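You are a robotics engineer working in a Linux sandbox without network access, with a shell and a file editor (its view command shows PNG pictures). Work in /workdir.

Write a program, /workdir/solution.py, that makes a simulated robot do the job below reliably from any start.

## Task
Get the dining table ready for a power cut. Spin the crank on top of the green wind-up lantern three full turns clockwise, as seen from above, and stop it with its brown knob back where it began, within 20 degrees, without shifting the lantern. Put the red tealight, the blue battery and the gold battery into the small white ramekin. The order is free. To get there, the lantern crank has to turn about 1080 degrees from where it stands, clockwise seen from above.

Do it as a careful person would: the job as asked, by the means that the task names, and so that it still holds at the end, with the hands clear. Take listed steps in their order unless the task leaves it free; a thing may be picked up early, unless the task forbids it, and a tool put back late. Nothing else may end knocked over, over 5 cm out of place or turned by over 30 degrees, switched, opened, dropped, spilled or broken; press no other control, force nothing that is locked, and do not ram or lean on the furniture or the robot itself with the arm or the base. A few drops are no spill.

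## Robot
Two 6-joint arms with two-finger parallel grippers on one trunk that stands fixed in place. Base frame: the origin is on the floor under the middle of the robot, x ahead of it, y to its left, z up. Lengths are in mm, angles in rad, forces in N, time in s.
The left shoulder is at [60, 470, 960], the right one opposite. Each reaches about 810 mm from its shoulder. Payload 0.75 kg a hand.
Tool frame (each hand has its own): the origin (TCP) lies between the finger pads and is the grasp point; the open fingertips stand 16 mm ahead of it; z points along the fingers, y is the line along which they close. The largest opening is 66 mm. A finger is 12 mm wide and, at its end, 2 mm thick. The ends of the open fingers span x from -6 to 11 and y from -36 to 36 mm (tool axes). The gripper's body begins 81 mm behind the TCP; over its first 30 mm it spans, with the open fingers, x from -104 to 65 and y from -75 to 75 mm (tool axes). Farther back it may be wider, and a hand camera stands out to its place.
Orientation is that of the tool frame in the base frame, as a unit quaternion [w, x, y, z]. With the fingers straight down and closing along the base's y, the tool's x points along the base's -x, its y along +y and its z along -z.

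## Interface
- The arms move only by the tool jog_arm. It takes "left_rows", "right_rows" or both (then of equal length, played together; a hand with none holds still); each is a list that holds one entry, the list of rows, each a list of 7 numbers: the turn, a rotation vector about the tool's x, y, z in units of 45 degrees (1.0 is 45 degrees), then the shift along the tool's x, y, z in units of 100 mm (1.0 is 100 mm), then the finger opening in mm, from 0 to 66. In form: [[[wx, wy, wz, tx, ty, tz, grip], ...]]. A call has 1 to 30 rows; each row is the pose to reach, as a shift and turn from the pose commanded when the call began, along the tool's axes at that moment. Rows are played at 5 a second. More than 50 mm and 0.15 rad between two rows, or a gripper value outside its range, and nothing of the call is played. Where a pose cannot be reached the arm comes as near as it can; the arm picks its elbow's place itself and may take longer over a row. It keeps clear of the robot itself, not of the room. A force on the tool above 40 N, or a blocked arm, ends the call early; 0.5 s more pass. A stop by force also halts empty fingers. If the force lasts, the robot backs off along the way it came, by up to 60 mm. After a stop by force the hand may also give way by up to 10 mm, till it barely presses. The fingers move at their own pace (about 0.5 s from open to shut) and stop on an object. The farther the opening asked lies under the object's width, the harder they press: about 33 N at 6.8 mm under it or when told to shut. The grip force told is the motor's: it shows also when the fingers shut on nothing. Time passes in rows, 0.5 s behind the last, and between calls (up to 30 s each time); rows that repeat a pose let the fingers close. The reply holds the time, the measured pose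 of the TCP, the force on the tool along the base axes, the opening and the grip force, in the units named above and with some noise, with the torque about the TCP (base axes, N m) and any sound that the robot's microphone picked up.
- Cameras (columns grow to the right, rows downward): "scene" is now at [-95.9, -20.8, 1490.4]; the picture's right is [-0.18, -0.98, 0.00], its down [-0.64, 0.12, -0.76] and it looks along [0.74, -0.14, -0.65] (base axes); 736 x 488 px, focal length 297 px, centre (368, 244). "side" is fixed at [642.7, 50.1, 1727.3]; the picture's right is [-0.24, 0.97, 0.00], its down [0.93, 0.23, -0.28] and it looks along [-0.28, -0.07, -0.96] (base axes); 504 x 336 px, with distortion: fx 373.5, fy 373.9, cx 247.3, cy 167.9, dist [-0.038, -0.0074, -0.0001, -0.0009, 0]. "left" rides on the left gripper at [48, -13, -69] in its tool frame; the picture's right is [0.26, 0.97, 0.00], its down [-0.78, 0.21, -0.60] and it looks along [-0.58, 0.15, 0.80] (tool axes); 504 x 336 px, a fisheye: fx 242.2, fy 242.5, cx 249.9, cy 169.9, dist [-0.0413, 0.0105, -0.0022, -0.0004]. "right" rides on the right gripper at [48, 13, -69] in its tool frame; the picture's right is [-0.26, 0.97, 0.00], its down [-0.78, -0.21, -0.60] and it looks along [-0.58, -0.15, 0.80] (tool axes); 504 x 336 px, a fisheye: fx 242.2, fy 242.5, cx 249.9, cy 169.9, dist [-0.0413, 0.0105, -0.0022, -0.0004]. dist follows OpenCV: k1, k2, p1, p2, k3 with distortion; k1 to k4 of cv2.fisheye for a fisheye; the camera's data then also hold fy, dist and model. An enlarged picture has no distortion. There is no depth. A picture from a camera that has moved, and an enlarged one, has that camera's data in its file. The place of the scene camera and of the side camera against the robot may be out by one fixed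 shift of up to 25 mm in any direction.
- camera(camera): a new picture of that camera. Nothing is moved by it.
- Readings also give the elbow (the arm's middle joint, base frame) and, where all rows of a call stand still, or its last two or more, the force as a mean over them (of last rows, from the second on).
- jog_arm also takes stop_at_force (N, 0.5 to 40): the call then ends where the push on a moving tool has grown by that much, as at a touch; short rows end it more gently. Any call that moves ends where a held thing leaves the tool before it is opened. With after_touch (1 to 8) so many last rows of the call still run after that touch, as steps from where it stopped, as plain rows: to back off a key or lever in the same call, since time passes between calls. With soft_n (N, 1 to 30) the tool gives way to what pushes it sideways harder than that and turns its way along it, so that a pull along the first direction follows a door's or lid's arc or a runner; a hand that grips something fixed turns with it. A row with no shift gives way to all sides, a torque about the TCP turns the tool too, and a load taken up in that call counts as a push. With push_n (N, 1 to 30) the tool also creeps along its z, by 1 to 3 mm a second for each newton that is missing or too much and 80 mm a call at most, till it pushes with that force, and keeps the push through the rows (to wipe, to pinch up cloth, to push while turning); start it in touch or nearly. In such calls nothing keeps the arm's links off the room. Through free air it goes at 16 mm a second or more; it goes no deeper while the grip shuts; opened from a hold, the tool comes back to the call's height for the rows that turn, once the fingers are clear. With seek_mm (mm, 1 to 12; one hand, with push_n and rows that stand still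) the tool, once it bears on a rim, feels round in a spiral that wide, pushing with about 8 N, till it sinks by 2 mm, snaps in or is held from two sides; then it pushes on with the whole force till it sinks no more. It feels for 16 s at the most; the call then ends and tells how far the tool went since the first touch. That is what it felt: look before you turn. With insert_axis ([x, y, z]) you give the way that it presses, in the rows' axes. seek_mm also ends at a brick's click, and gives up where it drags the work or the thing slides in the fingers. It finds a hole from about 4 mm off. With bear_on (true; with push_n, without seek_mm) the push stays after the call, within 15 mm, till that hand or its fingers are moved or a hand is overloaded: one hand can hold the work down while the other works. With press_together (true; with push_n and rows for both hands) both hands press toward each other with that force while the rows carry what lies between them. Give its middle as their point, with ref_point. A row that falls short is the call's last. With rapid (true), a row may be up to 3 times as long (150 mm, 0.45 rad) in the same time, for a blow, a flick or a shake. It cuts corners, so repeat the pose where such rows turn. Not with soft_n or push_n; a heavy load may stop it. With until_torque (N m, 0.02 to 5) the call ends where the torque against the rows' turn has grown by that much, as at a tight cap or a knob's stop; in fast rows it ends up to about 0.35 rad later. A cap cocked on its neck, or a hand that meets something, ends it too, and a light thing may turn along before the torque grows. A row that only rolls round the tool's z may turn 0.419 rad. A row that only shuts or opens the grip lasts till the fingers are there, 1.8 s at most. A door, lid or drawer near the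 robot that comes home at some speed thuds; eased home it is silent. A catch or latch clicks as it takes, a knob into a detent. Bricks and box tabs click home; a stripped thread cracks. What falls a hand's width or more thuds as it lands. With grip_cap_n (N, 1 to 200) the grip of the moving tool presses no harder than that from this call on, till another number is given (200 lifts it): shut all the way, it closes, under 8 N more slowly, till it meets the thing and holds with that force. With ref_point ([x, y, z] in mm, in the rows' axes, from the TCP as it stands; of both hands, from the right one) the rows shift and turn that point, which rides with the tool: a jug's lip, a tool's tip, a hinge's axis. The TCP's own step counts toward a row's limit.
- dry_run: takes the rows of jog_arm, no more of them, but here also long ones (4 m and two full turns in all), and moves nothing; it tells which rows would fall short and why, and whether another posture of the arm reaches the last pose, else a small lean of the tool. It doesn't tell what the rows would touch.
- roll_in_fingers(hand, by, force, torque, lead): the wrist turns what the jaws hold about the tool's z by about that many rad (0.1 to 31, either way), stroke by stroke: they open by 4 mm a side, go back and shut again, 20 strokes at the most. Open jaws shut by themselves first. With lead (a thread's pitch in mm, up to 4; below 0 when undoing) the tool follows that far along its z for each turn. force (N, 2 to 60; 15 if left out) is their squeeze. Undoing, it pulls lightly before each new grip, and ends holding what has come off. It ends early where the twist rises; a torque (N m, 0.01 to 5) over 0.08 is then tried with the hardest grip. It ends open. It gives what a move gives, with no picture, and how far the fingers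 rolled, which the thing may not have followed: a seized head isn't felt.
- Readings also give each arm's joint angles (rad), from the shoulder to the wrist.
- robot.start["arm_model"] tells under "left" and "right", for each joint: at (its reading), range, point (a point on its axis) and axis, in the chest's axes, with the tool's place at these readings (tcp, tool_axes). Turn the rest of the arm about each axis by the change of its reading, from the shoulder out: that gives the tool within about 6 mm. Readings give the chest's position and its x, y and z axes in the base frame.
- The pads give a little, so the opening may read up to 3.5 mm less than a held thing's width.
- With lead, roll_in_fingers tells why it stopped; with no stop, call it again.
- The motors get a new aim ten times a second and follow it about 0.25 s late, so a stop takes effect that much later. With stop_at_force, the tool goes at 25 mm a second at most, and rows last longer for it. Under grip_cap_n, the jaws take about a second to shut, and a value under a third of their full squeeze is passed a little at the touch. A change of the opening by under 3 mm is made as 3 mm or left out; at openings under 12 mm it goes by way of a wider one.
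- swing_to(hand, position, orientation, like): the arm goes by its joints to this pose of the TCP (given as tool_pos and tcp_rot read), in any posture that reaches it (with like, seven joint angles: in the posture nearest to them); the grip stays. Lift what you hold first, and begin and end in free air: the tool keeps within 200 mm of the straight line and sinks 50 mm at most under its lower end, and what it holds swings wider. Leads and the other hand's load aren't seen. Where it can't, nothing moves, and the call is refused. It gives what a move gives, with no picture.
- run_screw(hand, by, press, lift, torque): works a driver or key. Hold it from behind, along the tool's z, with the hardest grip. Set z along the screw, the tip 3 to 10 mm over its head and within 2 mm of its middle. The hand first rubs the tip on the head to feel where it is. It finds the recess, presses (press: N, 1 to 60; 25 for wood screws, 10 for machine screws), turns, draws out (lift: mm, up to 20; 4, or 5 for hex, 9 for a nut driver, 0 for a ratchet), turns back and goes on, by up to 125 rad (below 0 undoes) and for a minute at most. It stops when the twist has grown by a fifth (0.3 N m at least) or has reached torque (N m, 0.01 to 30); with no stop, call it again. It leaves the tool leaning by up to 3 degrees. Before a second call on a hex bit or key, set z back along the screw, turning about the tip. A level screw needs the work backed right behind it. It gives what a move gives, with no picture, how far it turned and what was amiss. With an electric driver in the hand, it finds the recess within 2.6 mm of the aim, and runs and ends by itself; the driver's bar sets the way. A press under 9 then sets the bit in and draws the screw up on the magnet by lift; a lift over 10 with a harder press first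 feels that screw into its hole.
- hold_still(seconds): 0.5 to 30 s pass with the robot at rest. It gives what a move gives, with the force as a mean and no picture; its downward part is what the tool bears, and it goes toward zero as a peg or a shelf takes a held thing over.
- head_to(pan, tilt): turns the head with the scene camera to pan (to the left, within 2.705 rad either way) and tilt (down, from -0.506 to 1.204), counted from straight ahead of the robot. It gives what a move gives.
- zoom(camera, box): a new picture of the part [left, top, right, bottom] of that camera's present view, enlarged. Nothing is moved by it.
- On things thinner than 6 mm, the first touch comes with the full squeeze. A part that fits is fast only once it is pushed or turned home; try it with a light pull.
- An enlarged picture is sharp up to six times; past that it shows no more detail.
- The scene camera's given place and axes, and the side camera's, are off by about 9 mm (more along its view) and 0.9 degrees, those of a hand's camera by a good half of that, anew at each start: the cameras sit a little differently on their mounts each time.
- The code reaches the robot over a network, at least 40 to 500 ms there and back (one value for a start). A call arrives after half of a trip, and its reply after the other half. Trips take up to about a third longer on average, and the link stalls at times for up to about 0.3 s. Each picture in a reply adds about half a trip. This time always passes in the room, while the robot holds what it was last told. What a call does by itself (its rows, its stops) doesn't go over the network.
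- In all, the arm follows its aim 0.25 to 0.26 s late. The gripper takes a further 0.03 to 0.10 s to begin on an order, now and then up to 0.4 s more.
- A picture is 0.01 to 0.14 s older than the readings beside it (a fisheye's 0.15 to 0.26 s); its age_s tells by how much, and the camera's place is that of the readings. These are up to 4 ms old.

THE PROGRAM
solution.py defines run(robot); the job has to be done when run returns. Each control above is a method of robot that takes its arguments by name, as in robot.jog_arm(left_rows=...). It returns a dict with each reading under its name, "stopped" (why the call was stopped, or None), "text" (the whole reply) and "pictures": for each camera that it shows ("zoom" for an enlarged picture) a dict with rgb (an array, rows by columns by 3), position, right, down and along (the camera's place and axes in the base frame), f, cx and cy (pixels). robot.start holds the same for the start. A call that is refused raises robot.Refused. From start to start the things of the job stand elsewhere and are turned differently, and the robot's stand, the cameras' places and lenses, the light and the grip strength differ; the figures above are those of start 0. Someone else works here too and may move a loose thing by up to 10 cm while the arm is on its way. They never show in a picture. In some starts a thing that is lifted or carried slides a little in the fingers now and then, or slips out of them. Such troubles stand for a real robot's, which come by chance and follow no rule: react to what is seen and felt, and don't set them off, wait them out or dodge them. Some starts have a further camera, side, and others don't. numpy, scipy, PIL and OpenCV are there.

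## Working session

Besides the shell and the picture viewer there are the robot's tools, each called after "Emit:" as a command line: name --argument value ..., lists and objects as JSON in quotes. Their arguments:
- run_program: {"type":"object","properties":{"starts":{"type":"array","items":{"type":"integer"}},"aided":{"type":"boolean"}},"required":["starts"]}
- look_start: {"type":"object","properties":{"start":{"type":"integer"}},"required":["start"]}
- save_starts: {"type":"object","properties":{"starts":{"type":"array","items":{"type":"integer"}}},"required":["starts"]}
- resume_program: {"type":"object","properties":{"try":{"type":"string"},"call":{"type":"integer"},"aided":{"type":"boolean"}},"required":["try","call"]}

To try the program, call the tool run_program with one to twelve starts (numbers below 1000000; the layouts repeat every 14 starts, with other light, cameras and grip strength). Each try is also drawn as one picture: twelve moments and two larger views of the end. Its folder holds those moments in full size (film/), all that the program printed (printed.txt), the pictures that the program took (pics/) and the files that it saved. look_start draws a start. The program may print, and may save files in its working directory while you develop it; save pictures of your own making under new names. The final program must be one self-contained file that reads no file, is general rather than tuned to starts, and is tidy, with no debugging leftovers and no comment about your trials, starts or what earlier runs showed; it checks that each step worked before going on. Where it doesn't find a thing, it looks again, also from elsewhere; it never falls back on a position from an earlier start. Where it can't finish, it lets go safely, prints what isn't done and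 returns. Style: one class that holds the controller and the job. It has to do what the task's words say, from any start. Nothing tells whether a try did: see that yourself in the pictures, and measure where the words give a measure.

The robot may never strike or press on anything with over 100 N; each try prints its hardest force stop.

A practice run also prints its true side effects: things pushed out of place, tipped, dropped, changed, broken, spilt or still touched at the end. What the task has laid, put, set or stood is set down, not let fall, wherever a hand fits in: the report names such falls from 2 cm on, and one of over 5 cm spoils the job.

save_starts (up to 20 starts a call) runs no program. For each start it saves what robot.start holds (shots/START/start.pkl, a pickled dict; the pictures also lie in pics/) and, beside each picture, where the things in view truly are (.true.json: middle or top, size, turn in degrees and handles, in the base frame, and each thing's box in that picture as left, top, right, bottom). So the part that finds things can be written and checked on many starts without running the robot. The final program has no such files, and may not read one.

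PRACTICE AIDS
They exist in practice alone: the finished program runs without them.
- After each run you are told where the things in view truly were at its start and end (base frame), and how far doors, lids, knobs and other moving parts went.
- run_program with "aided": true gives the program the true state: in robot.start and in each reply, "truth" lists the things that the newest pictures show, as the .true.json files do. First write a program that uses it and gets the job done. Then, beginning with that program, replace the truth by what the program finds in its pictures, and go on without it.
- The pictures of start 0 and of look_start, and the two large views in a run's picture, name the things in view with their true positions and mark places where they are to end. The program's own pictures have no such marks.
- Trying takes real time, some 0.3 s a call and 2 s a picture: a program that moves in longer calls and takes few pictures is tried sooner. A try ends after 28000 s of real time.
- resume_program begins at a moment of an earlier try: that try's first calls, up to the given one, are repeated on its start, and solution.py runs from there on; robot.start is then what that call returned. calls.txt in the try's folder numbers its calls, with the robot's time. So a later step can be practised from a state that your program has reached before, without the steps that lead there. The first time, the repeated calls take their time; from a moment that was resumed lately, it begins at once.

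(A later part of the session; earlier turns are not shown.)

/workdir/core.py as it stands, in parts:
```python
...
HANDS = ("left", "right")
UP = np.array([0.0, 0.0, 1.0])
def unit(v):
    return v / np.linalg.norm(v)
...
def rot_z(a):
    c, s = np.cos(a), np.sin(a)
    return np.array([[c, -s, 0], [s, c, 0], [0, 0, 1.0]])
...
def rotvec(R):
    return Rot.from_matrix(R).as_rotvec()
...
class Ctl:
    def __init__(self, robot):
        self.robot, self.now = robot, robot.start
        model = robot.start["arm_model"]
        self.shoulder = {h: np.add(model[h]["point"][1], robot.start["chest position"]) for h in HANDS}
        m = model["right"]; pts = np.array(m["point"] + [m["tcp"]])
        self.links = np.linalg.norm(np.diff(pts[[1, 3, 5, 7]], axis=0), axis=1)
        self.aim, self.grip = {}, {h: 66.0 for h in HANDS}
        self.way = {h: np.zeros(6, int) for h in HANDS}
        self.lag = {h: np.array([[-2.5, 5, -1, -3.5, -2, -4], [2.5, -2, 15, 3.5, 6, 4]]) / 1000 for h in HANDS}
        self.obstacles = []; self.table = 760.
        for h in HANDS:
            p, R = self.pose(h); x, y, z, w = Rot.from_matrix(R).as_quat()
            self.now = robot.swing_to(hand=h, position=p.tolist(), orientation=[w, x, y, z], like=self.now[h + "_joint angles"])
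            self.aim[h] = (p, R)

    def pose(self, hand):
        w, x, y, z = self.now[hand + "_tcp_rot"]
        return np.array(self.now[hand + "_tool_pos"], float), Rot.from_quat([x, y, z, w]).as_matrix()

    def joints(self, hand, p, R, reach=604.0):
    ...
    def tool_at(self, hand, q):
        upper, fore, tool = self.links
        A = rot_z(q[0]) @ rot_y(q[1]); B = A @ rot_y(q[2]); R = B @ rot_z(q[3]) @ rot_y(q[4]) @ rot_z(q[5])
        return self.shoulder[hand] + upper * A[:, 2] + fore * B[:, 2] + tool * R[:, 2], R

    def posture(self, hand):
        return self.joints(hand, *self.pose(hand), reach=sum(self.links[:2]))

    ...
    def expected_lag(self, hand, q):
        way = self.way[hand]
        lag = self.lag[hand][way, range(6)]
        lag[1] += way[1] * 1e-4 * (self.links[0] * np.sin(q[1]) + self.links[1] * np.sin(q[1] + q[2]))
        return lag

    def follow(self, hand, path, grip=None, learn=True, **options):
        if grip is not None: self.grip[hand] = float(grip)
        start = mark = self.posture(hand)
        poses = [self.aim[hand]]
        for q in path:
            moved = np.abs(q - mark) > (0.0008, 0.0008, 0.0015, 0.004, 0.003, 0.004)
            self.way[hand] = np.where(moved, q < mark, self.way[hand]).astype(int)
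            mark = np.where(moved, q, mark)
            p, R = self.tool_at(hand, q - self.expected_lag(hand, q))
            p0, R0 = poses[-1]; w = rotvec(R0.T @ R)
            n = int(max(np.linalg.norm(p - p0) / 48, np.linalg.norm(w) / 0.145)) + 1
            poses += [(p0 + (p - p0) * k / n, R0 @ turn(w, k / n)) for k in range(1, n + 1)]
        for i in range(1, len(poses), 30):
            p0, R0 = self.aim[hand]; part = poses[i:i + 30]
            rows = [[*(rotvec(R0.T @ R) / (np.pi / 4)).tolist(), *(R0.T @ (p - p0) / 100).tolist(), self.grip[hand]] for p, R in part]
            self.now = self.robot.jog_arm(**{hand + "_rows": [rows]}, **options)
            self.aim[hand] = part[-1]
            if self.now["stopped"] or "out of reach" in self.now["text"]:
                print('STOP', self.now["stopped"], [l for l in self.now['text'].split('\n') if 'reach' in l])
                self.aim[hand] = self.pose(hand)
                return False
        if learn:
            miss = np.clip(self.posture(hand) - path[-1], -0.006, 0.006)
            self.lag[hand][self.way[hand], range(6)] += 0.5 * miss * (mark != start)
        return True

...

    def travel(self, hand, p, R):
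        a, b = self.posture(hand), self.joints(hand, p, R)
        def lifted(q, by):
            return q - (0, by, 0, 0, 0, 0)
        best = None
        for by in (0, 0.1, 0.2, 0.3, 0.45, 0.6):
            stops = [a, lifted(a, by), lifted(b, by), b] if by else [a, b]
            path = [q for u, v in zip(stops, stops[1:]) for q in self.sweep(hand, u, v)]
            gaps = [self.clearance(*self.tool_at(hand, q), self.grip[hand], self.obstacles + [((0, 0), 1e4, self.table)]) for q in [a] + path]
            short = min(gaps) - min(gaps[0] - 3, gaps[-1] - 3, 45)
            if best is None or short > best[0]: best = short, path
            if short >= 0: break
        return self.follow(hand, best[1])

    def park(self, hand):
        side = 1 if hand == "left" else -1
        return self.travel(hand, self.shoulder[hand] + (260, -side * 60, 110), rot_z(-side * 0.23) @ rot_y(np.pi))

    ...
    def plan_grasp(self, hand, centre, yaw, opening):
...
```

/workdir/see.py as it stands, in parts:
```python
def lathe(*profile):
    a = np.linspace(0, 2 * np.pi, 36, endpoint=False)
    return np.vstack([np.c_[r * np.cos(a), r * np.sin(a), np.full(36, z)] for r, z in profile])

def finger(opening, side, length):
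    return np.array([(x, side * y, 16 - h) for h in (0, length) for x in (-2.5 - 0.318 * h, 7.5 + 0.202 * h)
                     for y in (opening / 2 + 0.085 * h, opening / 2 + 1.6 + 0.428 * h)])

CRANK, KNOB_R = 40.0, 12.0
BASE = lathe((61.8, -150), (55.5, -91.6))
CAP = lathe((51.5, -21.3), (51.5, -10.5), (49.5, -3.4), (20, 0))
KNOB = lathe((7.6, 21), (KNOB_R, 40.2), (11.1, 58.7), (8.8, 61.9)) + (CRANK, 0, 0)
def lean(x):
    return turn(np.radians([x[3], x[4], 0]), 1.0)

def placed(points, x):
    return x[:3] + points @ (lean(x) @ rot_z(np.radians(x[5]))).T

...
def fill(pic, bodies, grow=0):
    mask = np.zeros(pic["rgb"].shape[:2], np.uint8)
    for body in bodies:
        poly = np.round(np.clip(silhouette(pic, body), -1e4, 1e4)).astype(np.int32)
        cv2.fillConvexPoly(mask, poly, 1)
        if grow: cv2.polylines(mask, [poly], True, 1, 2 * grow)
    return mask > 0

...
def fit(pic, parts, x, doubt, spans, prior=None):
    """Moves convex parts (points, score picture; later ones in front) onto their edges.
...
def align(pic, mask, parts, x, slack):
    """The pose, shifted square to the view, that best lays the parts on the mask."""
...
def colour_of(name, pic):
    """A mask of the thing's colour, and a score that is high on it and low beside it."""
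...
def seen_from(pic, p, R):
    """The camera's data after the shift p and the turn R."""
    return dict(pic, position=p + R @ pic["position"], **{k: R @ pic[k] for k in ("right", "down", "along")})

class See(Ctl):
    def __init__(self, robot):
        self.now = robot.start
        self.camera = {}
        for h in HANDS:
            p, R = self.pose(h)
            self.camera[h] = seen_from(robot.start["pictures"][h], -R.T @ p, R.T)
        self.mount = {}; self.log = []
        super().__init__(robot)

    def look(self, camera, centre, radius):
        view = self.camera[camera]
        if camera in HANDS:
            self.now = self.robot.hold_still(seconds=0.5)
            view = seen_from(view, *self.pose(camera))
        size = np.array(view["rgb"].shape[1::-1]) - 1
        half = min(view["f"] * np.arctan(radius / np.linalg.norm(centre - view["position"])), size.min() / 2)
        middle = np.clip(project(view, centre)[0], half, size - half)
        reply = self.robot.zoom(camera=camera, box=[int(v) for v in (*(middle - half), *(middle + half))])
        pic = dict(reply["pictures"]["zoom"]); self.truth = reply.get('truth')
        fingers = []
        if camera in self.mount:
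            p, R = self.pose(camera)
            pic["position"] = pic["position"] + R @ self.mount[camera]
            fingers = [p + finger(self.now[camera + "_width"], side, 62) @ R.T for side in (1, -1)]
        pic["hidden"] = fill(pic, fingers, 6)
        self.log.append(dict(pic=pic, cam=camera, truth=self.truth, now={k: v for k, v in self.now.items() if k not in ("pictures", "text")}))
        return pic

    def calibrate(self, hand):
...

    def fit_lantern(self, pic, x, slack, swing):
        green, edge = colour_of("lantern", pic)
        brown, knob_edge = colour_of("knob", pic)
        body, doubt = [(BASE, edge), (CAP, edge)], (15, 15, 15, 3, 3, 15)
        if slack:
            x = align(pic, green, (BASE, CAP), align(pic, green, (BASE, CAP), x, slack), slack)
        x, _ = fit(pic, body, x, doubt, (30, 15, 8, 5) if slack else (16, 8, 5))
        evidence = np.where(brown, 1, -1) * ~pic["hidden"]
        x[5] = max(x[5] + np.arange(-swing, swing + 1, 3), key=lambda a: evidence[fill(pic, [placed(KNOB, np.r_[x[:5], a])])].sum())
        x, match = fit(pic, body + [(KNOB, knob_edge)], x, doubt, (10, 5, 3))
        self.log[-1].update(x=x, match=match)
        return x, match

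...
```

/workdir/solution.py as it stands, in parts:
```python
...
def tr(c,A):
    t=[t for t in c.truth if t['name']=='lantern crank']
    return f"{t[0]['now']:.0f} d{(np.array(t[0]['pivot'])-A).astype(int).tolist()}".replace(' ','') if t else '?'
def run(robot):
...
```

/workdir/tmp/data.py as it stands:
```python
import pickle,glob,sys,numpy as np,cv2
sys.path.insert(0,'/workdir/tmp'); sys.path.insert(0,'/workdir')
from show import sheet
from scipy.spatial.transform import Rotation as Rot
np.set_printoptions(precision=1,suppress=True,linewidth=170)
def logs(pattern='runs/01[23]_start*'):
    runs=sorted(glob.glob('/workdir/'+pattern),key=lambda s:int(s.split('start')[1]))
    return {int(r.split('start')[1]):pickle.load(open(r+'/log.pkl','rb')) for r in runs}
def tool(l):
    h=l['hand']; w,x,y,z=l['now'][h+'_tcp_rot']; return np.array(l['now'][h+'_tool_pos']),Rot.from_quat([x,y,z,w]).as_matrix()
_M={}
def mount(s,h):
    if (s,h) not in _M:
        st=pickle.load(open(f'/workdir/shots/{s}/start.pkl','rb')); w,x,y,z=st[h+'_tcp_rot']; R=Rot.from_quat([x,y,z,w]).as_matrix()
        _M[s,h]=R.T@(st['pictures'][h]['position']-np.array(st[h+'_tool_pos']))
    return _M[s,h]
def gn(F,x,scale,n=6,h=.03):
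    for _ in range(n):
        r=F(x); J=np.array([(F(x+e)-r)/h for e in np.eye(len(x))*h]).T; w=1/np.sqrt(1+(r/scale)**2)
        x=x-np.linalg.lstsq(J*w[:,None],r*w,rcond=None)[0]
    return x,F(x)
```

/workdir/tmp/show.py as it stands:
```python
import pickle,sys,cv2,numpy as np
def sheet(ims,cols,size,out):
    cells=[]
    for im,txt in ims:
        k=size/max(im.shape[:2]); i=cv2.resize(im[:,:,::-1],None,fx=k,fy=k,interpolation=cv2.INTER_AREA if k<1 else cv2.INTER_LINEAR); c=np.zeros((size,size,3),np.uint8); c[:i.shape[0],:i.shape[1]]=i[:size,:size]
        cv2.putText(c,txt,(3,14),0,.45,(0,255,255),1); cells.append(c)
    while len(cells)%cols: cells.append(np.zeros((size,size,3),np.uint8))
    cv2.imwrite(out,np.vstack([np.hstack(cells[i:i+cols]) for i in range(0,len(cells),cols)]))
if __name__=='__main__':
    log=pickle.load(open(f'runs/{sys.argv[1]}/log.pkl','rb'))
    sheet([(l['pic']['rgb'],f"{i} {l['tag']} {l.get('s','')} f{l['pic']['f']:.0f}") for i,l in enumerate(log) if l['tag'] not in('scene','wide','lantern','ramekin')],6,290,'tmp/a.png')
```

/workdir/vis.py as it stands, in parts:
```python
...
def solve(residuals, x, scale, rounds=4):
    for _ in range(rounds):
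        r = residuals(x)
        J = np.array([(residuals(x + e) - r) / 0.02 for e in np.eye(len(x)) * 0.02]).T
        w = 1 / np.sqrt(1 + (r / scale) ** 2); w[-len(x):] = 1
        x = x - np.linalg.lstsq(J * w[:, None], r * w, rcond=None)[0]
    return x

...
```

View /workdir/tmp/a.png

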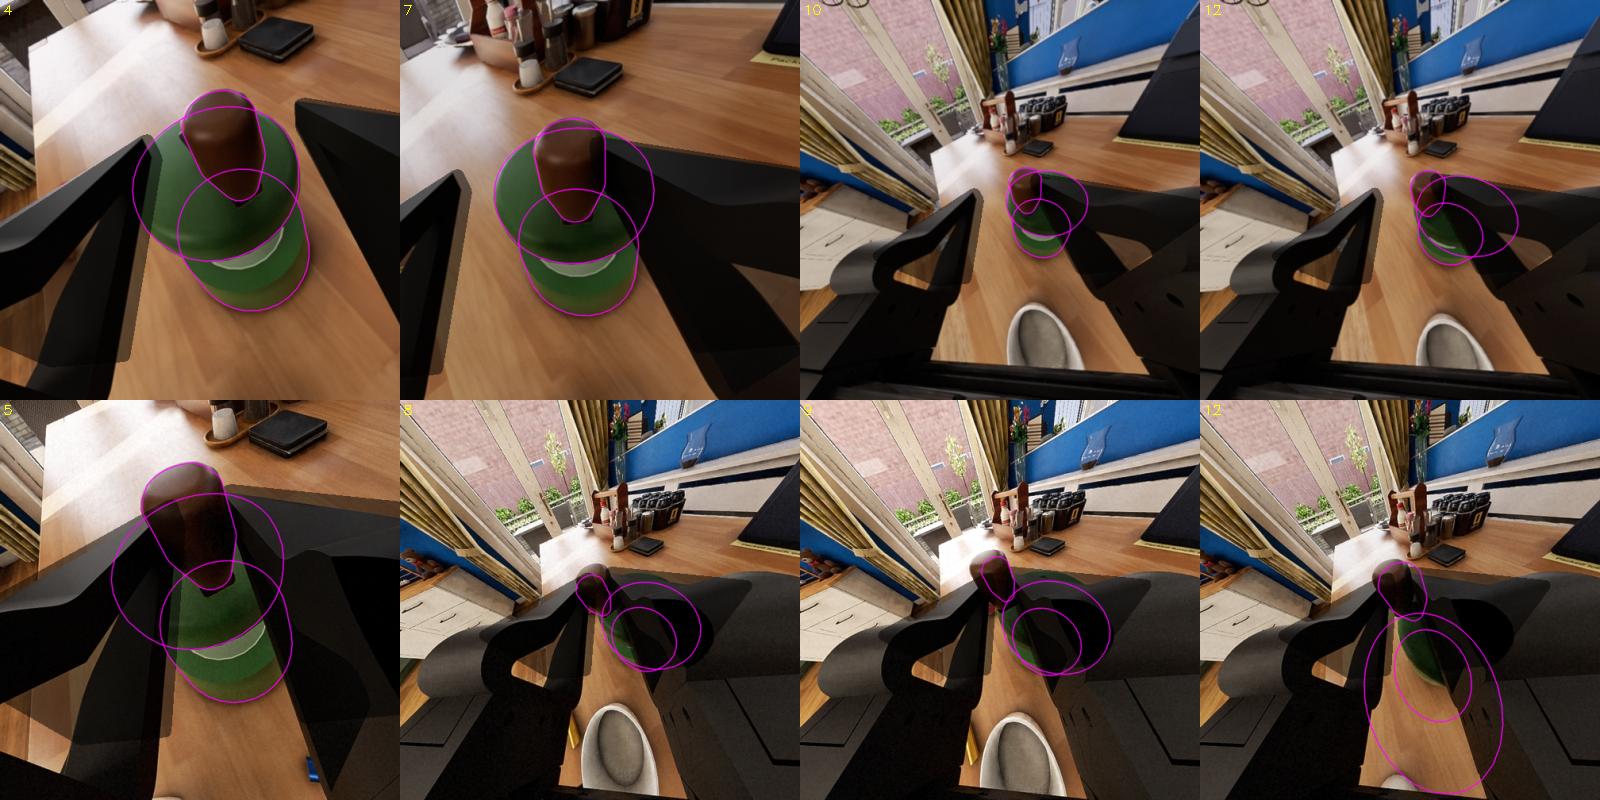

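```bash
cd /workdir && cat > tmp/obs.py <<'EOF'
import sys; sys.path.insert(0,'/workdir/tmp')
from data import *
exec(open('/workdir/core.py').read()+open('/workdir/see.py').read())
L=logs(); G,OFF=pickle.load(open('/workdir/tmp/fing.pkl','rb'))
st=pickle.load(open('/workdir/shots/0/start.pkl','rb'))
class C(See):
    def __init__(s):
        model=st['arm_model']; s.shoulder={h:np.add(model[h]['point'][1],st['chest position']) for h in HANDS}
        m=model['right']; pts=np.array(m['point']+[m['tcp']]); s.links=np.linalg.norm(np.diff(pts[[1,3,5,7]],axis=0),axis=1); s.log=[{}]
c=C()
def prep(s,l):
    p,R=tool(l); h=l['hand']; pic=dict(l['pic']); p=pic['position']-R@mount(s,h); pic['position']=pic['position']+R@OFF[s,h]
    pic['hidden']=fill(pic,[p+finger(l['now'][h+'_width'],k,62)@R.T for k in(1,-1)],6); return pic,p,R
if __name__=='__main__':
  obs=[]
  for s in L:
    A=np.array([t for t in L[s][0]['T'] if t['name']=='lantern crank'][0]['pivot']); xl=None
    for l in L[s][::-1]:
        if l['tag']=='cap_z' and l['s']<100:
            pic,p,R=prep(s,l); x,m=c.fit_lantern(pic,np.r_[A,0,0,-135.],45,30); C0=A; kind='lantern'
        elif l['tag']=='ramekin_z':
            pic,p,R=prep(s,l); C0=np.r_[l['thing']['centre'][:2],804.]; RIM=lathe((43.2,0)); kind='ramekin'
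            r,g,b=np.moveaxis(np.log(cv2.GaussianBlur(pic['rgb'].astype(np.float32),(0,0),1.)+8),2,0); sc=np.ascontiguousarray(np.clip(b-r,-.55,0)*2+.5*b)
            x=align(pic,colour_of('ramekin',pic)[0],[RIM],np.r_[C0,0,0,0],30); x,m=fit(pic,[(RIM,sc)],x,(15,15,15,3,3,1),(20,10,5,3))
        elif l['tag']=='thing_z' and l['thing']['name']=='tealight' and s!=6:
            pic,p,R=prep(s,l); C0=np.array(l['thing']['centre']); W=lathe((18,7)); mk,sc=colour_of('red tealight',pic); kind='tealight'
            x=align(pic,mk,[W],np.r_[C0,0,0,0],30); x,m=fit(pic,[(W,sc)],x,(15,15,15,3,3,1),(20,10,5,3))
        else: continue
        obs.append(dict(s=s,h=l['hand'],kind=kind,x=x,C=C0,p=p,R=R,m=m[:,0].min(),q=c.joints(l['hand'],p,R)))
  pickle.dump(obs,open('/workdir/tmp/obs.pkl','wb'))
  print([round(o['m'],2) for o in obs if o['kind']=='ramekin'])
EOF
python3 tmp/obs.py && cat > tmp/off.py <<'EOF'
import sys; sys.path.insert(0,'/workdir/tmp')
from obs import *
obs=pickle.load(open('/workdir/tmp/obs.pkl','rb'))
def resid(o,dq):
    p,R=c.tool_at(o['h'],o['q']+np.radians(dq)); T=R@o['R'].T
    P=p+T@(o['x'][:3]-o['p']); E=T@lean(o['x'])
    if o['kind']=='lantern': rot=np.degrees(rotvec(E@rot_z(np.radians(o['x'][5]+134.2))))
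    else: rot=np.r_[np.degrees(np.cross(UP,E[:,2]))[:2],0]
    return np.r_[P-o['C'],rot*2]
allr=[]
for key in sorted({(o['s'],o['h']) for o in obs}):
    O=[o for o in obs if (o['s'],o['h'])==key and o['m']>.55]
    if len({o['kind'] for o in O})<2: continue
    sol=least_squares(lambda d:np.r_[np.concatenate([resid(o,d) for o in O]),d/3],np.zeros(6))
    kinds=sorted({o['kind'] for o in O})
    print(key[0],key[1][0],sol.x,*[k[0]+str(np.mean([resid(o,sol.x) for o in O if o['kind']==k],0)/[1,1,1,2,2,2]) for k in kinds])
EOF
python3 tmp/off.py
```

```text
[np.float64(1.0), np.float64(1.0), np.float64(1.0), np.float64(1.0), np.float64(1.0), np.float64(1.0), np.float64(0.99), np.float64(0.99), np.float64(1.0), np.float64(1.0), np.float64(0.95), np.float64(0.99), np.float64(1.0), np.float64(1.0), np.float64(1.0), np.float64(1.0), np.float64(1.0), np.float64(1.0), np.float64(0.99), np.float64(0.99), np.float64(0.96), np.float64(0.99), np.float64(1.0), np.float64(1.0), np.float64(1.0), np.float64(1.0), np.float64(0.85), np.float64(0.91), np.float64(0.92), np.float64(1.0), np.float64(1.0), np.float64(1.0), np.float64(1.0), np.float64(1.0), np.float64(0.69), np.float64(0.86), np.float64(1.0), np.float64(1.0), np.float64(1.0), np.float64(1.0), np.float64(1.0), np.float64(1.0), np.float64(0.98), np.float64(0.92), np.float64(1.0), np.float64(1.0), np.float64(1.0), np.float64(1.0)]
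1 l [ 0.3  1.  -2.4 -0.   3.9 -2.8] r[-0.3 -0.8 -0.6  0.7  0.   0. ] t[-0.   0.5  0.4 -0.2 -0.1  0. ]
1 r [-0.5 -0.1 -0.4  0.6  1.1 -0.6] l[-0.6 -0.2 -0.4  0.2 -0.9 -0.8] r[ 0.3  0.3  0.1 -0.1 -0.2  0. ]
2 l [ 1.  -0.4  0.6 -2.4  0.1 -0.7] r[ 0.3 -1.  -0.4  0.4  0.2  0. ] t[-0.5  0.4  0.3 -0.1 -0.2  0. ]
2 r [ 0.3  0.  -0.4 -0.5  0.9 -0.4] l[ 0.3  0.7 -1.1  0.  -0.6 -0.7] r[-0.1 -0.4  1.3 -0.1  0.1  0. ]
3 l [-1.8  0.3  0.   4.4 -0.4 -0.7] r[-1.2  0.5  1.5  0.3  0.1  0. ] t[ 0.8  0.1 -1.1 -0.1  0.1  0. ]
3 r [-0.9 -0.9  1.3  3.6 -1.   2.4] l[ 0.9  2.  -1.9 -0.2 -0.3 -0.8] r[-0.  -1.3  2.6  0.1  0.9  0. ]
5 l [-0.2 -0.7  0.8 -0.5 -1.6  0.4] l[ 0.4 -0.  -1.4 -0.  -0.7  0.5] r[ 1.4 -0.7  1.3  0.9  0.   0. ] t[-0.7 -0.5  0.3  0.3  0.   0. ]
6 r [-0.8  0.7 -1.   0.4  2.5  0.1] l[-0.8  0.  -0.4  0.1 -1.1 -1.2] r[ 0.2  0.2 -0.   0.1 -0.3  0. ]
7 l [-1.7  1.3 -1.5  5.8  0.6  2.1] l[-0.6  0.8  0.2 -0.9 -0.9 -0.7] r[-1.3  0.   0.4 -0.3 -0.   0. ] t[ 0.7  0.4 -0.9 -0.5 -0.4  0. ]
8 l [-0.4  1.3 -2.3  2.8  3.4 -0.1] r[-1.1 -1.6  1.3  0.2 -0.   0. ] t[ 0.3  1.4 -0.9 -0.2 -0.2  0. ]
8 r [-0.9  0.2 -0.5  1.3  2.  -7.1] l[-0.   0.9 -1.   0.1 -0.6 -1. ] r[ 0.1 -0.5  1.1  0.1  0.1  0. ]
9 l [ 1.4  0.4 -0.9 -2.8  2.3 -2.7] l[-0.5 -0.1 -0.5  0.  -0.9  0.7] r[-0.1 -2.1  1.   0.5 -0.1  0. ] t[-0.4  1.3 -0.4 -0.2 -0.4  0. ]
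10 l [ 0.8 -0.6  1.1 -1.7  0.2 -4.6] r[ 0.2 -2.4  1.9 -0.1  0.2  0. ] t[-0.7  1.4 -1.2  0.3 -0.1  0. ]
10 r [ 1.2 -0.4  0.5 -1.8 -1.   0.3] l[ 1.3  1.  -1.6 -0.  -0.2  0. ] r[-0.6 -0.7  2.1 -0.1  0.2  0. ]
11 l [-0.  -0.1 -0.3 -0.3  0.4 -1.9] r[-0.6  0.6 -1.3  0.4  0.3  0. ] t[ 0.6 -0.3  0.8 -0.4 -0.4  0. ]
11 r [ 0.1 -0.2  0.1 -0.6  0.2  1.4] l[ 0.3  0.2 -0.7  0.2 -0.5 -0.1] r[-0.3 -0.2  0.6  0.2 -0.3  0. ]
12 l [-0.4 -0.4  0.8  1.  -0.1 -0.1] r[-0.4  0.5  1.   0.5  0.3  0. ] t[ 0.4 -0.2 -0.7 -0.1 -0.2  0. ]
12 r [-1.3  0.2 -0.5  2.3  2.3 -0.6] l[-0.2  0.9 -1.  -0.2 -0.7 -1.2] r[ 0.3 -0.5  1.1  0.2  0.3  0. ]
13 l [ 0.9 -0.7  0.9 -2.7 -0.6 -0.9] r[-0.4  0.6 -0.6  0.4  0.3  0. ] t[ 0.6 -0.3  0.3 -0.  -0.2  0. ]
13 r [ 0.8 -0.9  1.3 -0.5 -1.7 -0.9] l[ 1.4  1.5 -1.6 -0.2  0.  -0.4] r[-0.7 -1.   2.2 -0.2  0.2  0. ]
```

```bash
cd /workdir && python3 - <<'EOF'
s=open('core.py').read()
s=s.replace('''        self.aim, self.grip = {}''','''        self.offset = {h: np.zeros(6) for h in HANDS}
        self.bend = np.arccos(unit(pts[3] - pts[1]) @ UP) - m["at"][1]
        self.aim, self.grip = {}''')
s=s.replace("p, R = self.pose(h); x, y, z, w","p, R = self.read_pose(h); x, y, z, w")
s=s.replace("    def pose(self, hand):","""    def pose(self, hand):
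        return self.tool_at(hand, self.posture(hand))

    def read_pose(self, hand):""")
s=s.replace('''        return self.joints(hand, *self.pose(hand), reach=sum(self.links[:2]))''','''        mirror = -1 if hand == "left" else 1
        q = np.delete(self.now[hand + "_joint angles"], 2) * (mirror, 1, 1, mirror, 1, mirror)
        return q + (0, self.bend, -self.bend, 0, 0, 0) + self.offset[hand]''')
s=s.replace("self.tool_at(hand, q - self.expected_lag(hand, q))","self.tool_at(hand, q - self.offset[hand] - self.expected_lag(hand, q))")
s=s.replace("self.aim[hand] = self.pose(hand)","self.aim[hand] = self.read_pose(hand)")
s+='''
    def level_posture(self, hand, point, target, yaw):
        """The posture with the camera up and the wrist bent sideways by yaw that brings a point of the tool to the target."""
        d = target - self.shoulder[hand]
        q = np.array([np.arctan2(d[1], d[0]), 1.0, 0.9, np.pi / 2, yaw, np.pi / 2])
        def miss(q):
            p, R = self.tool_at(hand, q)
            return np.r_[p + R @ point - target, 100 * R[2, 1]]
        free = [0, 1, 2, 5]
        for _ in range(12):
            r = miss(q)
            if np.abs(r).max() < 0.02:
                return q if q[2] > 0 else None
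            J = np.array([(miss(q + e) - r) / 1e-4 for e in np.eye(6)[free] * 1e-4]).T
            q[free] -= np.clip(np.linalg.solve(J, r), -0.3, 0.3)
        return None
'''
s=s.replace('''    def travel(self, hand, p, R):
        a, b = self.posture(hand), self.joints(hand, p, R)''','''    def travel(self, hand, p, R=None):
        a, b = self.posture(hand), p if R is None else self.joints(hand, p, R)''')
open('core.py','w').write(s)
EOF
cat > exp9.py <<'EOF'
def run(robot):
    np.set_printoptions(precision=2,suppress=True,linewidth=170)
    c=Ctl(robot); print(c.bend,[np.round(c.pose(h)[0]-c.read_pose(h)[0],1) for h in HANDS])
    for h in HANDS: c.park(h)
    h='right'; c.obstacles=[((608,-85),62,980)]
    for d,steps in ((700,8),(735,14),(770,5)):
        P=c.shoulder[h]+d*np.array([np.cos(.2),np.sin(.2),0]); lim=np.radians(35 if d<750 else 15)
        c.travel(h,c.level_posture(h,np.array([0,0,5.]),P,lim))
        for a,b in ((lim,-lim),(-lim,0.),(0.,lim)):
            path=[c.level_posture(h,np.array([0,0,5.]),P,y) for y in np.linspace(a,b,steps+1)[1:]]; t=c.now['time_s']
            ok=c.follow(h,path,learn=False); p,R=c.pose(h)
            print(d,ok,'%.1fs'%(c.now['time_s']-t),c.posture(h),(c.posture(h)-path[-1])*1000,np.round(p+5*R[:,2]-P,1),c.now[h+'_contact_force'],c.now[h+'_wrist_torque'])
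EOF
cat core.py exp9.py > solution.py && python3 -m py_compile solution.py
```

```text
(no output)
```

Emit:
run_program --starts '[0]' --aided true

```text
start 0: the program ran to its end; ended at 40 s after 17 calls; force stops 0; side effects: none; picture: runs/016_start0/film.png
truly, at the start (base frame, mm): lantern crank middle [586.0, -107.0, 944.0], turned to 0.0 degrees (shut 0.0, open 360.0); tealight middle [647.0, 199.0, 767.0], turned 102.0 degrees; ramekin top [438.0, -85.0, 764.0], turned -135.0 degrees; rechargeable battery middle [531.0, -230.0, 767.0], turned 134.0 degrees; rechargeable battery middle [555.0, 153.0, 767.0], turned 115.0 degrees; ramekin middle [438.0, -85.0, 783.0], turned -135.0 degrees; wind-up lantern middle [608.0, -85.0, 835.0], turned -135.0 degrees
truly, at the end (base frame, mm): lantern crank middle [586.0, -107.0, 944.0], turned to 0.0 degrees (shut 0.0, open 360.0); tealight middle [647.0, 199.0, 767.0], turned 102.0 degrees; ramekin top [438.0, -85.0, 764.0], turned -135.0 degrees; rechargeable battery middle [531.0, -230.0, 767.0], turned 134.0 degrees; rechargeable battery middle [555.0, 153.0, 767.0], turned 115.0 degrees; lunch bag flap middle [982.0, -494.0, 997.0], turned to -0.0 degrees (shut 0.0, open 140.0); tealight middle [700.0, -205.0, 767.0], turned -135.0 degrees; lunch bag middle [981.0, -493.0, 868.0], turned -133.0 degrees; lunch bag strap middle [990.0, -501.0, 1051.0], turned to -8.0 degrees (shut 0.0, open 90.0); school note middle [967.0, -479.0, 760.0], its own corners [[980.0, -354.0, 760.0], [844.0, -501.0, 760.0], [953.0, -603.0, 760.0], [1090.0, -457.0, 760.0]], 100% lying open; wind-up lantern middle [608.0, -85.0, 835.0], turned -135.0 degrees; wallet flap middle [1002.0, -90.0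, 780.0], turned to -0.0 degrees (shut 0.0, open 175.0); wallet middle [1002.0, -90.0, 766.0], turned -131.0 degrees; pepper mill top middle [1103.0, -17.0, 881.0], turned to 0.0 degrees (shut 0.0, open 360.0); salt mill top middle [1032.0, 37.0, 881.0], turned to 0.0 degrees (shut 0.0, open 360.0); pepper mill middle [1103.0, -17.0, 810.0], turned -135.0 degrees
truly, parts that move: lantern crank turns from 0 (shut) to 360 (open) degrees: 0 at the start, 0 to 0 on the way, 0 at the end; lunch bag flap turns from 0 (shut) to 140 (open) degrees: -0 at the start, -0 to -0 on the way, -0 at the end; lunch bag strap turns from 0 (shut) to 90 (open) degrees: -8 at the start, -8 to -8 on the way, -8 at the end; wallet flap turns from 0 (shut) to 175 (open) degrees: -0 at the start, -0 to -0 on the way, -0 at the end; salt mill top turns from 0 (shut) to 360 (open) degrees: 0 at the start, 0 to 0 on the way, 0 at the end; pepper mill top turns from 0 (shut) to 360 (open) degrees: 0 at the start, 0 to 0 on the way, 0 at the end
0.19584745462183958 [array([ 0.3,  0.4, -0.5]), array([-0.5,  0.5,  0.2])]
700 True 2.3s [ 0.37  0.98  0.96  1.57 -0.61  1.8 ] [ 1.47  0.98  0.45 -3.8  -3.13 12.18] [-0.3  0.4 -0.3] [-21.5, -9.3, 2.7] [0.08, 0.01, 0.39]
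700 True 2.2s [ 0.2   0.88  1.09  1.55 -0.01  1.59] [  1.     4.32   0.19 -18.8  -10.    21.2 ] [ 0.2 -1.3 -3.1] [14.6, 4.5, -14.5] [-0.09, 0.01, -0.38]
700 True 2.3s [0.03 0.98 0.97 1.58 0.61 1.34] [-0.47 -1.02  5.45  9.2  -4.87 -8.77] [ 0.1 -1.1 -0.9] [-22.3, -0.1, 3.9] [-0.13, -0.01, -0.36]
735 True 3.4s [ 0.36  1.13  0.73  1.56 -0.61  1.75] [-0.44 -3.26  6.13 -8.8  -0.13 17.72] [-0.4 -0.5  0.6] [-25.1, -11.2, 4.0] [0.02, -0.02, 0.38]
735 True 3.4s [ 0.2   1.    0.9   1.53 -0.01  1.62] [  1.     0.99   2.18 -41.8   -7.    45.2 ] [-0.2 -0.8 -1.7] [13.6, 3.2, -16.7] [-0.04, -0.06, -0.4]
735 True 3.4s [0.04 1.13 0.73 1.57 0.61 1.4 ] [ 0.44  0.74  2.13  3.2  -3.87 -5.32] [ 0.2 -0.3 -1.3] [-27.7, -0.3, 3.8] [-0.11, 0.01, -0.37]
770 True 1.6s [ 0.27  1.19  0.62  1.55 -0.26  1.67] [ -3.86  -1.12   4.71 -24.8    4.8   35.24] [ 0.3 -2.  -0.2] [-15.1, -4.8, 10.2] [0.14, 0.04, 0.34]
770 True 1.7s [ 0.2   1.16  0.66  1.57 -0.01  1.58] [ 1.    1.53  0.84 -1.8  -5.    7.2 ] [-0.1 -0.3 -1.6] [10.7, 4.2, -18.8] [-0.08, 0.0, -0.43]
770 True 1.6s [0.13 1.18 0.63 1.6  0.26 1.47] [ -0.14  -4.12  11.71  33.2   -1.8  -39.83] [-0.8 -0.6 -0.8] [-19.4, -2.2, 8.7] [-0.04, -0.02, -0.38]
```

```bash
cd /workdir && python3 - <<'EOF'
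s=open('core.py').read()
i=s.index('    def level_posture')
s=s[:i]+'''    def level_posture(self, hand, tips, heading):
        """The posture, camera up and wrist bent only sideways, that puts the fingertips' middle there with that heading."""
        d = tips - self.shoulder[hand]
        azimuth = np.arctan2(d[1], d[0])
        q = np.array([azimuth, 1.0, 0.9, np.pi / 2, heading - azimuth, np.pi / 2])
        def miss(q):
            p, R = self.tool_at(hand, q)
            return np.r_[p + R @ (5, 0, 16) - tips, 100 * R[2, 1], 100 * (np.arctan2(R[1, 2], R[0, 2]) - heading)]
        free = [0, 1, 2, 4, 5]
        for _ in range(12):
            r = miss(q)
            if np.abs(r).max() < 0.02:
                return q if q[2] > 0 else None
            J = np.array([(miss(q + e) - r) / 1e-4 for e in np.eye(6)[free] * 1e-4]).T
            q[free] -= np.clip(np.linalg.lstsq(J, r, rcond=None)[0], -0.3, 0.3)
        return None
'''
open('core.py','w').write(s)
s=open('see.py').read()
s=s.replace('''            p, R = self.pose(h)
            self.camera[h]''','''            p, R = self.read_pose(h)
            self.camera[h]''')
s=s.replace("self.mount = {}; self.log = []","self.mount = {}; self.log = []; self.sightings = {h: [] for h in HANDS}")
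s=s.replace('''        if camera in self.mount:
            p, R = self.pose(camera)
            pic["position"] = pic["position"] + R @ self.mount[camera]
            fingers = [p + finger(self.now[camera + "_width"], side, 62) @ R.T for side in (1, -1)]
''','''        if camera in HANDS:
            p, R = self.read_pose(camera)
            pic = seen_from(pic, self.mount.get(camera, 0) - R.T @ p, R.T)
            p, R = self.pose(camera)
            pic = seen_from(pic, p, R)
        if camera in self.mount:
            fingers = [p + finger(self.now[camera + "_width"], side, 62) @ R.T for side in (1, -1)]
''')
s=s.replace("cam=camera, truth","cam=camera, q=self.posture(camera)-self.offset[camera] if camera in HANDS else None, truth")
i=s.index('    def fit_lantern')
s=s[:i]+'''    def learn(self, hand, landmark, x):
        """Refines the arm's joint offsets by a sighting of an upright thing, and gives its pose under the new offsets."""
        p, R = self.pose(hand)
        self.sightings[hand].append((landmark, self.posture(hand) - self.offset[hand], R.T @ (x[:3] - p), R.T @ lean(x)[:, 2]))
        keys = np.array([s[0] for s in self.sightings[hand]])
        def misses(offset):
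            poses = [self.tool_at(hand, q + offset) for _, q, _, _ in self.sightings[hand]]
            places = np.array([p + R @ s[2] for (p, R), s in zip(poses, self.sightings[hand])])
            leans = np.array([(R @ s[3])[:2] for (p, R), s in zip(poses, self.sightings[hand])])
            spread = [(places[keys == k] - places[keys == k].mean(0)).ravel() for k in sorted(set(keys))]
            return np.r_[np.concatenate(spread), np.degrees(leans).ravel() / 0.8, np.degrees(offset) / (1.2, 1, 1.6, 3.5, 3, 3.5)]
        self.offset[hand] = least_squares(misses, self.offset[hand], loss="soft_l1", f_scale=1.5, x_scale=0.01).x
        p1, R1 = self.pose(hand)
        change = R1 @ R.T
        return np.r_[p1 + change @ (x[:3] - p), 0, 0, x[5] + np.degrees(rotvec(change)[2])]

    def fit_lantern(self, pic, x, slack, swing, doubt):
        green, edge = colour_of("lantern", pic)
        brown, knob_edge = colour_of("knob", pic)
        body, prior = [(BASE, edge), (CAP, edge)], x.copy()
        if slack:
            x = prior = align(pic, green, (BASE, CAP), align(pic, green, (BASE, CAP), x, slack), slack)
        x, _ = fit(pic, body, x, doubt, (30, 15, 8, 5) if slack else (16, 8, 5))
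        evidence = np.where(brown, 1, -1) * ~pic["hidden"]
        x[5] = max(x[5] + np.arange(-swing, swing + 1, 3), key=lambda a: evidence[fill(pic, [placed(KNOB, np.r_[x[:5], a])])].sum())
        x, match = fit(pic, body + [(KNOB, knob_edge)], x, doubt, (10, 5, 3), np.r_[prior[:5], x[5]])
        self.log[-1].update(x=x, match=match)
        return x, match

    def see_lantern(self, camera, x, slack=0, swing=40, doubt=(15, 15, 15, 3, 3, 15)):
        pic = self.look(camera, x[:3] - (0, 0, 25), 95 + slack)
        return self.fit_lantern(pic, x, slack, swing, doubt)

    def bearing(self, hand, x):
        d = x[:3] - self.shoulder[hand]
        return np.degrees(np.arctan2(d[1], d[0]))

    def knob_posture(self, hand, x, stance):
        angle, yaw, ahead, across = stance
        heading = np.radians(self.bearing(hand, x) + yaw)
        knob = placed(np.array([CRANK, 0, 46.0]), np.r_[x[:3], 0, 0, angle])
        return self.level_posture(hand, knob - rot_z(heading) @ (ahead, across, 0), heading)

    def stance(self, hand, x, angle, side):
        """side 1: the right finger pushes to the left; -1: the left finger pushes to the right."""
        way = (side * (angle - 90 - self.bearing(hand, x)) + 90) % 360 - 90
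        def with_yaw(yaw):
            slant = max(way - yaw, 0)
            ahead = KNOB_R * np.cos(np.radians(min(slant, 90))) - 4 * (min(slant, 90) / 90) ** 2 - 0.3 * max(slant - 90, 0) * (side > 0)
            beside = np.sqrt(KNOB_R ** 2 - ahead ** 2) if ahead > 0 else KNOB_R + 0.085 * ahead
            return np.array([angle, side * yaw, ahead, side * (beside - 32)])
        low, high = 0.0, np.clip(way - 88, 0, 42)
        yaw = high
        while high - low > 0.1:
            q = self.knob_posture(hand, x, with_yaw(yaw))
            low, high = (yaw, high) if q is not None and q[2] > 0.62 else (low, yaw)
            yaw = (low + high) / 2
        return with_yaw(low)

    def swing_over(self, hand, x, a, b):
        n = int(np.abs((b - a) / (6, 4, 6, 9)).max()) + 1
        return [self.knob_posture(hand, x, a + (b - a) * k / n) for k in range(1, n + 1)]
'''
open('see.py','w').write(s)
EOF
cat > exp10.py <<'EOF'
def tr(c,A):
    t=[t for t in c.truth if t['name']=='lantern crank']
    return f"{t[0]['now']:.0f} d{(np.array(t[0]['pivot'])-A).astype(int).tolist()}".replace(' ','') if t else '?'
def run(robot):
    np.set_printoptions(precision=1,suppress=True,linewidth=170)
    c=See(robot)
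    for h in HANDS: c.park(h)
    robot.head_to(pan=0.,tilt=0.85)
    r=robot.camera(camera='scene'); c.camera['scene']=r['pictures']['scene']; T=robot.start['truth']+r['truth']
    crank=[t for t in T if t['name']=='lantern crank'][0]; A=np.array(crank['pivot'])
    x,m=c.see_lantern('scene',np.r_[A,0,0,0],40,180); x=np.r_[A,0,0,x[5]]
    c.obstacles=[(A[:2],62,980)]
    h=min(HANDS,key=lambda h:np.linalg.norm(A-c.shoulder[h]))
    C=A+(-170,0,-106); R=c.plan_grasp(h,C,None,50)[1]; c.grip[h]=64; c.travel(h,C-R[:,2]*70,R); m=c.calibrate(h)
    pic=c.look(h,C,70); RIM=lathe((43.2,0))
    r,g,b=np.moveaxis(np.log(cv2.GaussianBlur(pic['rgb'].astype(np.float32),(0,0),1.)+8),2,0); sc=np.ascontiguousarray(np.clip(b-r,-.55,0)*2+.5*b)
    xr=align(pic,colour_of('ramekin',pic)[0],[RIM],np.r_[C,0,0,0],30); xr,m=fit(pic,[(RIM,sc)],xr,(15,15,15,3,3,1),(20,10,5,3))
    xr=c.learn(h,0,xr); x[:3]+=xr[:3]-C
    def view(yaw,back,up):
        hd=np.radians(c.bearing(h,x)+yaw); return c.level_posture(h,x[:3]+rot_z(hd)@(-back,0,up),hd)
    for k,(yaw,back,up) in enumerate(((0,110,85),(35,50,90),(-35,50,90))):
        c.travel(h,view(yaw,back,up)); x1,m=c.see_lantern(h,x,45 if k==0 else 25); e=x1[:3]-x[:3]; x=c.learn(h,1,x1)
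    print(h,np.degrees(c.offset[h]),x)
    a0=a=x[5]; goal=a0-1080; bear=c.bearing(h,x); worst=np.zeros(3)
    def go(path):
        nonlocal worst
        for i in range(0,len(path),CH):
            ok=c.follow(h,path[i:i+CH],learn=False); p,R=c.pose(h); pw,Rw=c.tool_at(h,path[i:i+CH][-1]); worst=np.maximum(worst,abs(R.T@(p-pw)))
            if not ok: return False
        return True
    CH=30
    ph=(bear+180-a)%360; side=-1 if 90<=ph<268 else 1
    mid=c.stance(h,x,a+14,side); mid[3]=0
    up=c.knob_posture(h,x+(0,0,45,0,0,0),mid); c.travel(h,up)
    c.follow(h,[c.knob_posture(h,x+(0,0,z,0,0,0),mid) for z in (36,27,18,9,0)])
    while True:
        ph=(bear+180-a)%360; end=max(a-((90 if side>0 else 276)-ph)%360,goal)
        S=[c.stance(h,x,b,side) for b in np.linspace(a+14,end,int((a+14-end)/6)+2)]
        back=c.stance(h,x,end+14,side); nxt=c.stance(h,x,end+14,-side) if end>goal else back*(1,1,1,0)
        mid2=(back+nxt)/2
        ok=go(c.swing_over(h,x,mid,S[0])+[c.knob_posture(h,x,s) for s in S[1:]]+[c.knob_posture(h,x,S[-1])]*2)
        ok&=go(c.swing_over(h,x,S[-1],back)+c.swing_over(h,x,back,mid2)); mid=mid2
        x1,m=c.see_lantern(h,np.r_[x[:5],end],0,45,(6,6,1.5,.3,.3,15))
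        print(f"{a0-end:.0f} seen {a0-x1[5]:.0f} true {tr(c,A)} dx{x1[:3]-x[:3]} q{np.round(m.ravel()*10).astype(int)} e{worst} yaw {S[0][1]:.0f},{S[-1][1]:.0f}"); worst*=0
        a=x1[5]; side=-side
        if end<=goal or not ok or abs(a-end)>30: break
    c.follow(h,[c.knob_posture(h,x+(0,0,z,0,0,0),mid) for z in (9,18,27,36,45)]); c.park(h)
    pickle.dump(c.log,open('log.pkl','wb'))
EOF
cat core.py see.py exp10.py > solution.py && python3 -m py_compile solution.py
```

```text
(no output)
```

Emit:
run_program --starts '[0,4]' --aided true

```text
start 0: the program ran to its end; ended at 130 s after 55 calls; force stops 0; side effects: none; picture: runs/017_start0/film.png
truly, at the start (base frame, mm): lantern crank middle [586.0, -107.0, 944.0], turned to 0.0 degrees (shut 0.0, open 360.0); tealight middle [647.0, 199.0, 767.0], turned 102.0 degrees; ramekin top [438.0, -85.0, 764.0], turned -135.0 degrees; rechargeable battery middle [531.0, -230.0, 767.0], turned 134.0 degrees; rechargeable battery middle [555.0, 153.0, 767.0], turned 115.0 degrees; ramekin middle [438.0, -85.0, 783.0], turned -135.0 degrees; wind-up lantern middle [608.0, -85.0, 835.0], turned -135.0 degrees
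truly, at the end (base frame, mm): lantern crank middle [640.0, -104.0, 944.0], turned to 964.9 degrees (shut 0.0, open 360.0); tealight middle [647.0, 199.0, 767.0], turned 102.0 degrees; ramekin top [438.0, -85.0, 764.0], turned -135.0 degrees; rechargeable battery middle [531.0, -230.0, 767.0], turned 134.0 degrees; rechargeable battery middle [555.0, 153.0, 767.0], turned 115.0 degrees
truly, parts that move: lantern crank turns from 0 (shut) to 360 (open) degrees: 0 at the start, 0 to 965 on the way, 964.9 at the end; wallet flap turns from 0 (shut) to 175 (open) degrees: -0 at the start, -0 to -0 on the way, -0 at the end; salt mill top turns from 0 (shut) to 360 (open) degrees: 0 at the start, 0 to 0 on the way, 0 at the end
right [-0.   0.1 -0.1  2.3  1.7  0.3] [ 597.6  -73.2  907.     0.     0.  -133.3]
100 seen 103 true 102d[0,0,0] dx[0.2 0.8 0.5] q[ 9  4  6  7  8 10] e[2.3 1.9 1.7] yaw 26,0
286 seen 274 true 273d[1,-1,0] dx[0.9 0.4 1.4] q[ 2  3  8  5  7 10] e[2.3 2.1 0.5] yaw -0,-42
460 seen 463 true 462d[0,-1,0] dx[ 0.5 -0.6 -0. ] q[ 9  4  6  7  8 10] e[3.  3.1 2.1] yaw 42,0
646 seen 631 true 629d[1,-1,0] dx[0.3 0.7 2. ] q[ 3  3  9  5  7 10] e[2.2 1.8 1.6] yaw -0,-42
820 seen 824 true 821d[1,-1,0] dx[ 0.9 -2.4 -0.3] q[ 9  4  6  7  7 10] e[1.1 3.8 3.2] yaw 42,0
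1006 seen 973 true 965d[4,-5,0] dx[ 5.1 -3.7  3. ] q[ 3  2 10  6  8 10] e[1.5 2.7 1.8] yaw -0,-42

start 4: the program ran to its end; ended at 145 s after 60 calls; force stops 0; side effects: none; picture: runs/017_start4/film.png
truly, at the start (base frame, mm): lantern crank middle [622.0, -1.0, 944.0], turned to 0.0 degrees (shut 0.0, open 360.0); tealight middle [552.0, 134.0, 767.0], turned 58.0 degrees; ramekin top [474.0, 21.0, 764.0], turned -135.0 degrees; rechargeable battery middle [538.0, -98.0, 767.0], turned -96.0 degrees; rechargeable battery middle [595.0, 263.0, 767.0], turned 80.0 degrees; ramekin middle [474.0, 21.0, 783.0], turned -135.0 degrees; wind-up lantern middle [643.0, 21.0, 835.0], turned -135.0 degrees
truly, at the end (base frame, mm): lantern crank middle [681.0, 39.0, 944.0], turned to 915.7 degrees (shut 0.0, open 360.0); tealight middle [552.0, 134.0, 767.0], turned 58.0 degrees; ramekin top [474.0, 21.0, 764.0], turned -135.0 degrees; rechargeable battery middle [538.0, -98.0, 767.0], turned -96.0 degrees; rechargeable battery middle [595.0, 263.0, 767.0], turned 80.0 degrees
truly, parts that move: lantern crank turns from 0 (shut) to 360 (open) degrees: 0 at the start, 0 to 915.7 on the way, 915.7 at the end; wallet flap turns from 0 (shut) to 175 (open) degrees: -0 at the start, -0 to -0 on the way, -0 at the end; salt mill top turns from 0 (shut) to 360 (open) degrees: 0 at the start, 0 to 0 on the way, 0 at the end
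left [-0.   0.1  0.3  1.4  1.2  0.1] [ 641.7   28.3  907.3    0.     0.  -134.9]
172 seen 163 true 161d[1,1,0] dx[-0.7  0.1  0.6] q[10  5  7  6  8 10] e[4.  6.5 1.5] yaw 32,0
358 seen 367 true 366d[1,1,0] dx[ 1.3 -0.1 -0.5] q[ 8  2  6  4 10 10] e[4.  1.2 1.4] yaw -0,-42
532 seen 518 true 515d[2,1,0] dx[-0.   1.4  0. ] q[10  5  7  6  8 10] e[5.3 7.4 1.7] yaw 36,0
718 seen 730 true 729d[2,1,0] dx[ 2.  -0.1  0.4] q[ 6  2  8  4  9 10] e[3.5 2.2 2.6] yaw -0,-42
892 seen 864 true 856d[7,6,0] dx[ 4.9  5.2 -0. ] q[10  5  7  6  7 10] e[3.6 8.2 0.9] yaw 37,0
1078 seen 1058 true 916d[9,8,0] dx[ 9.6  7.1 -0.3] q[ 7  3  6  4  1 10] e[4.7 3.  3.5] yaw -0,-42
1080 seen 1125 true 916d[9,8,0] dx[ 9.   8.5 -1.1] q[9 5 6 6 2 4] e[3.  2.5 1.4] yaw 11,38
```

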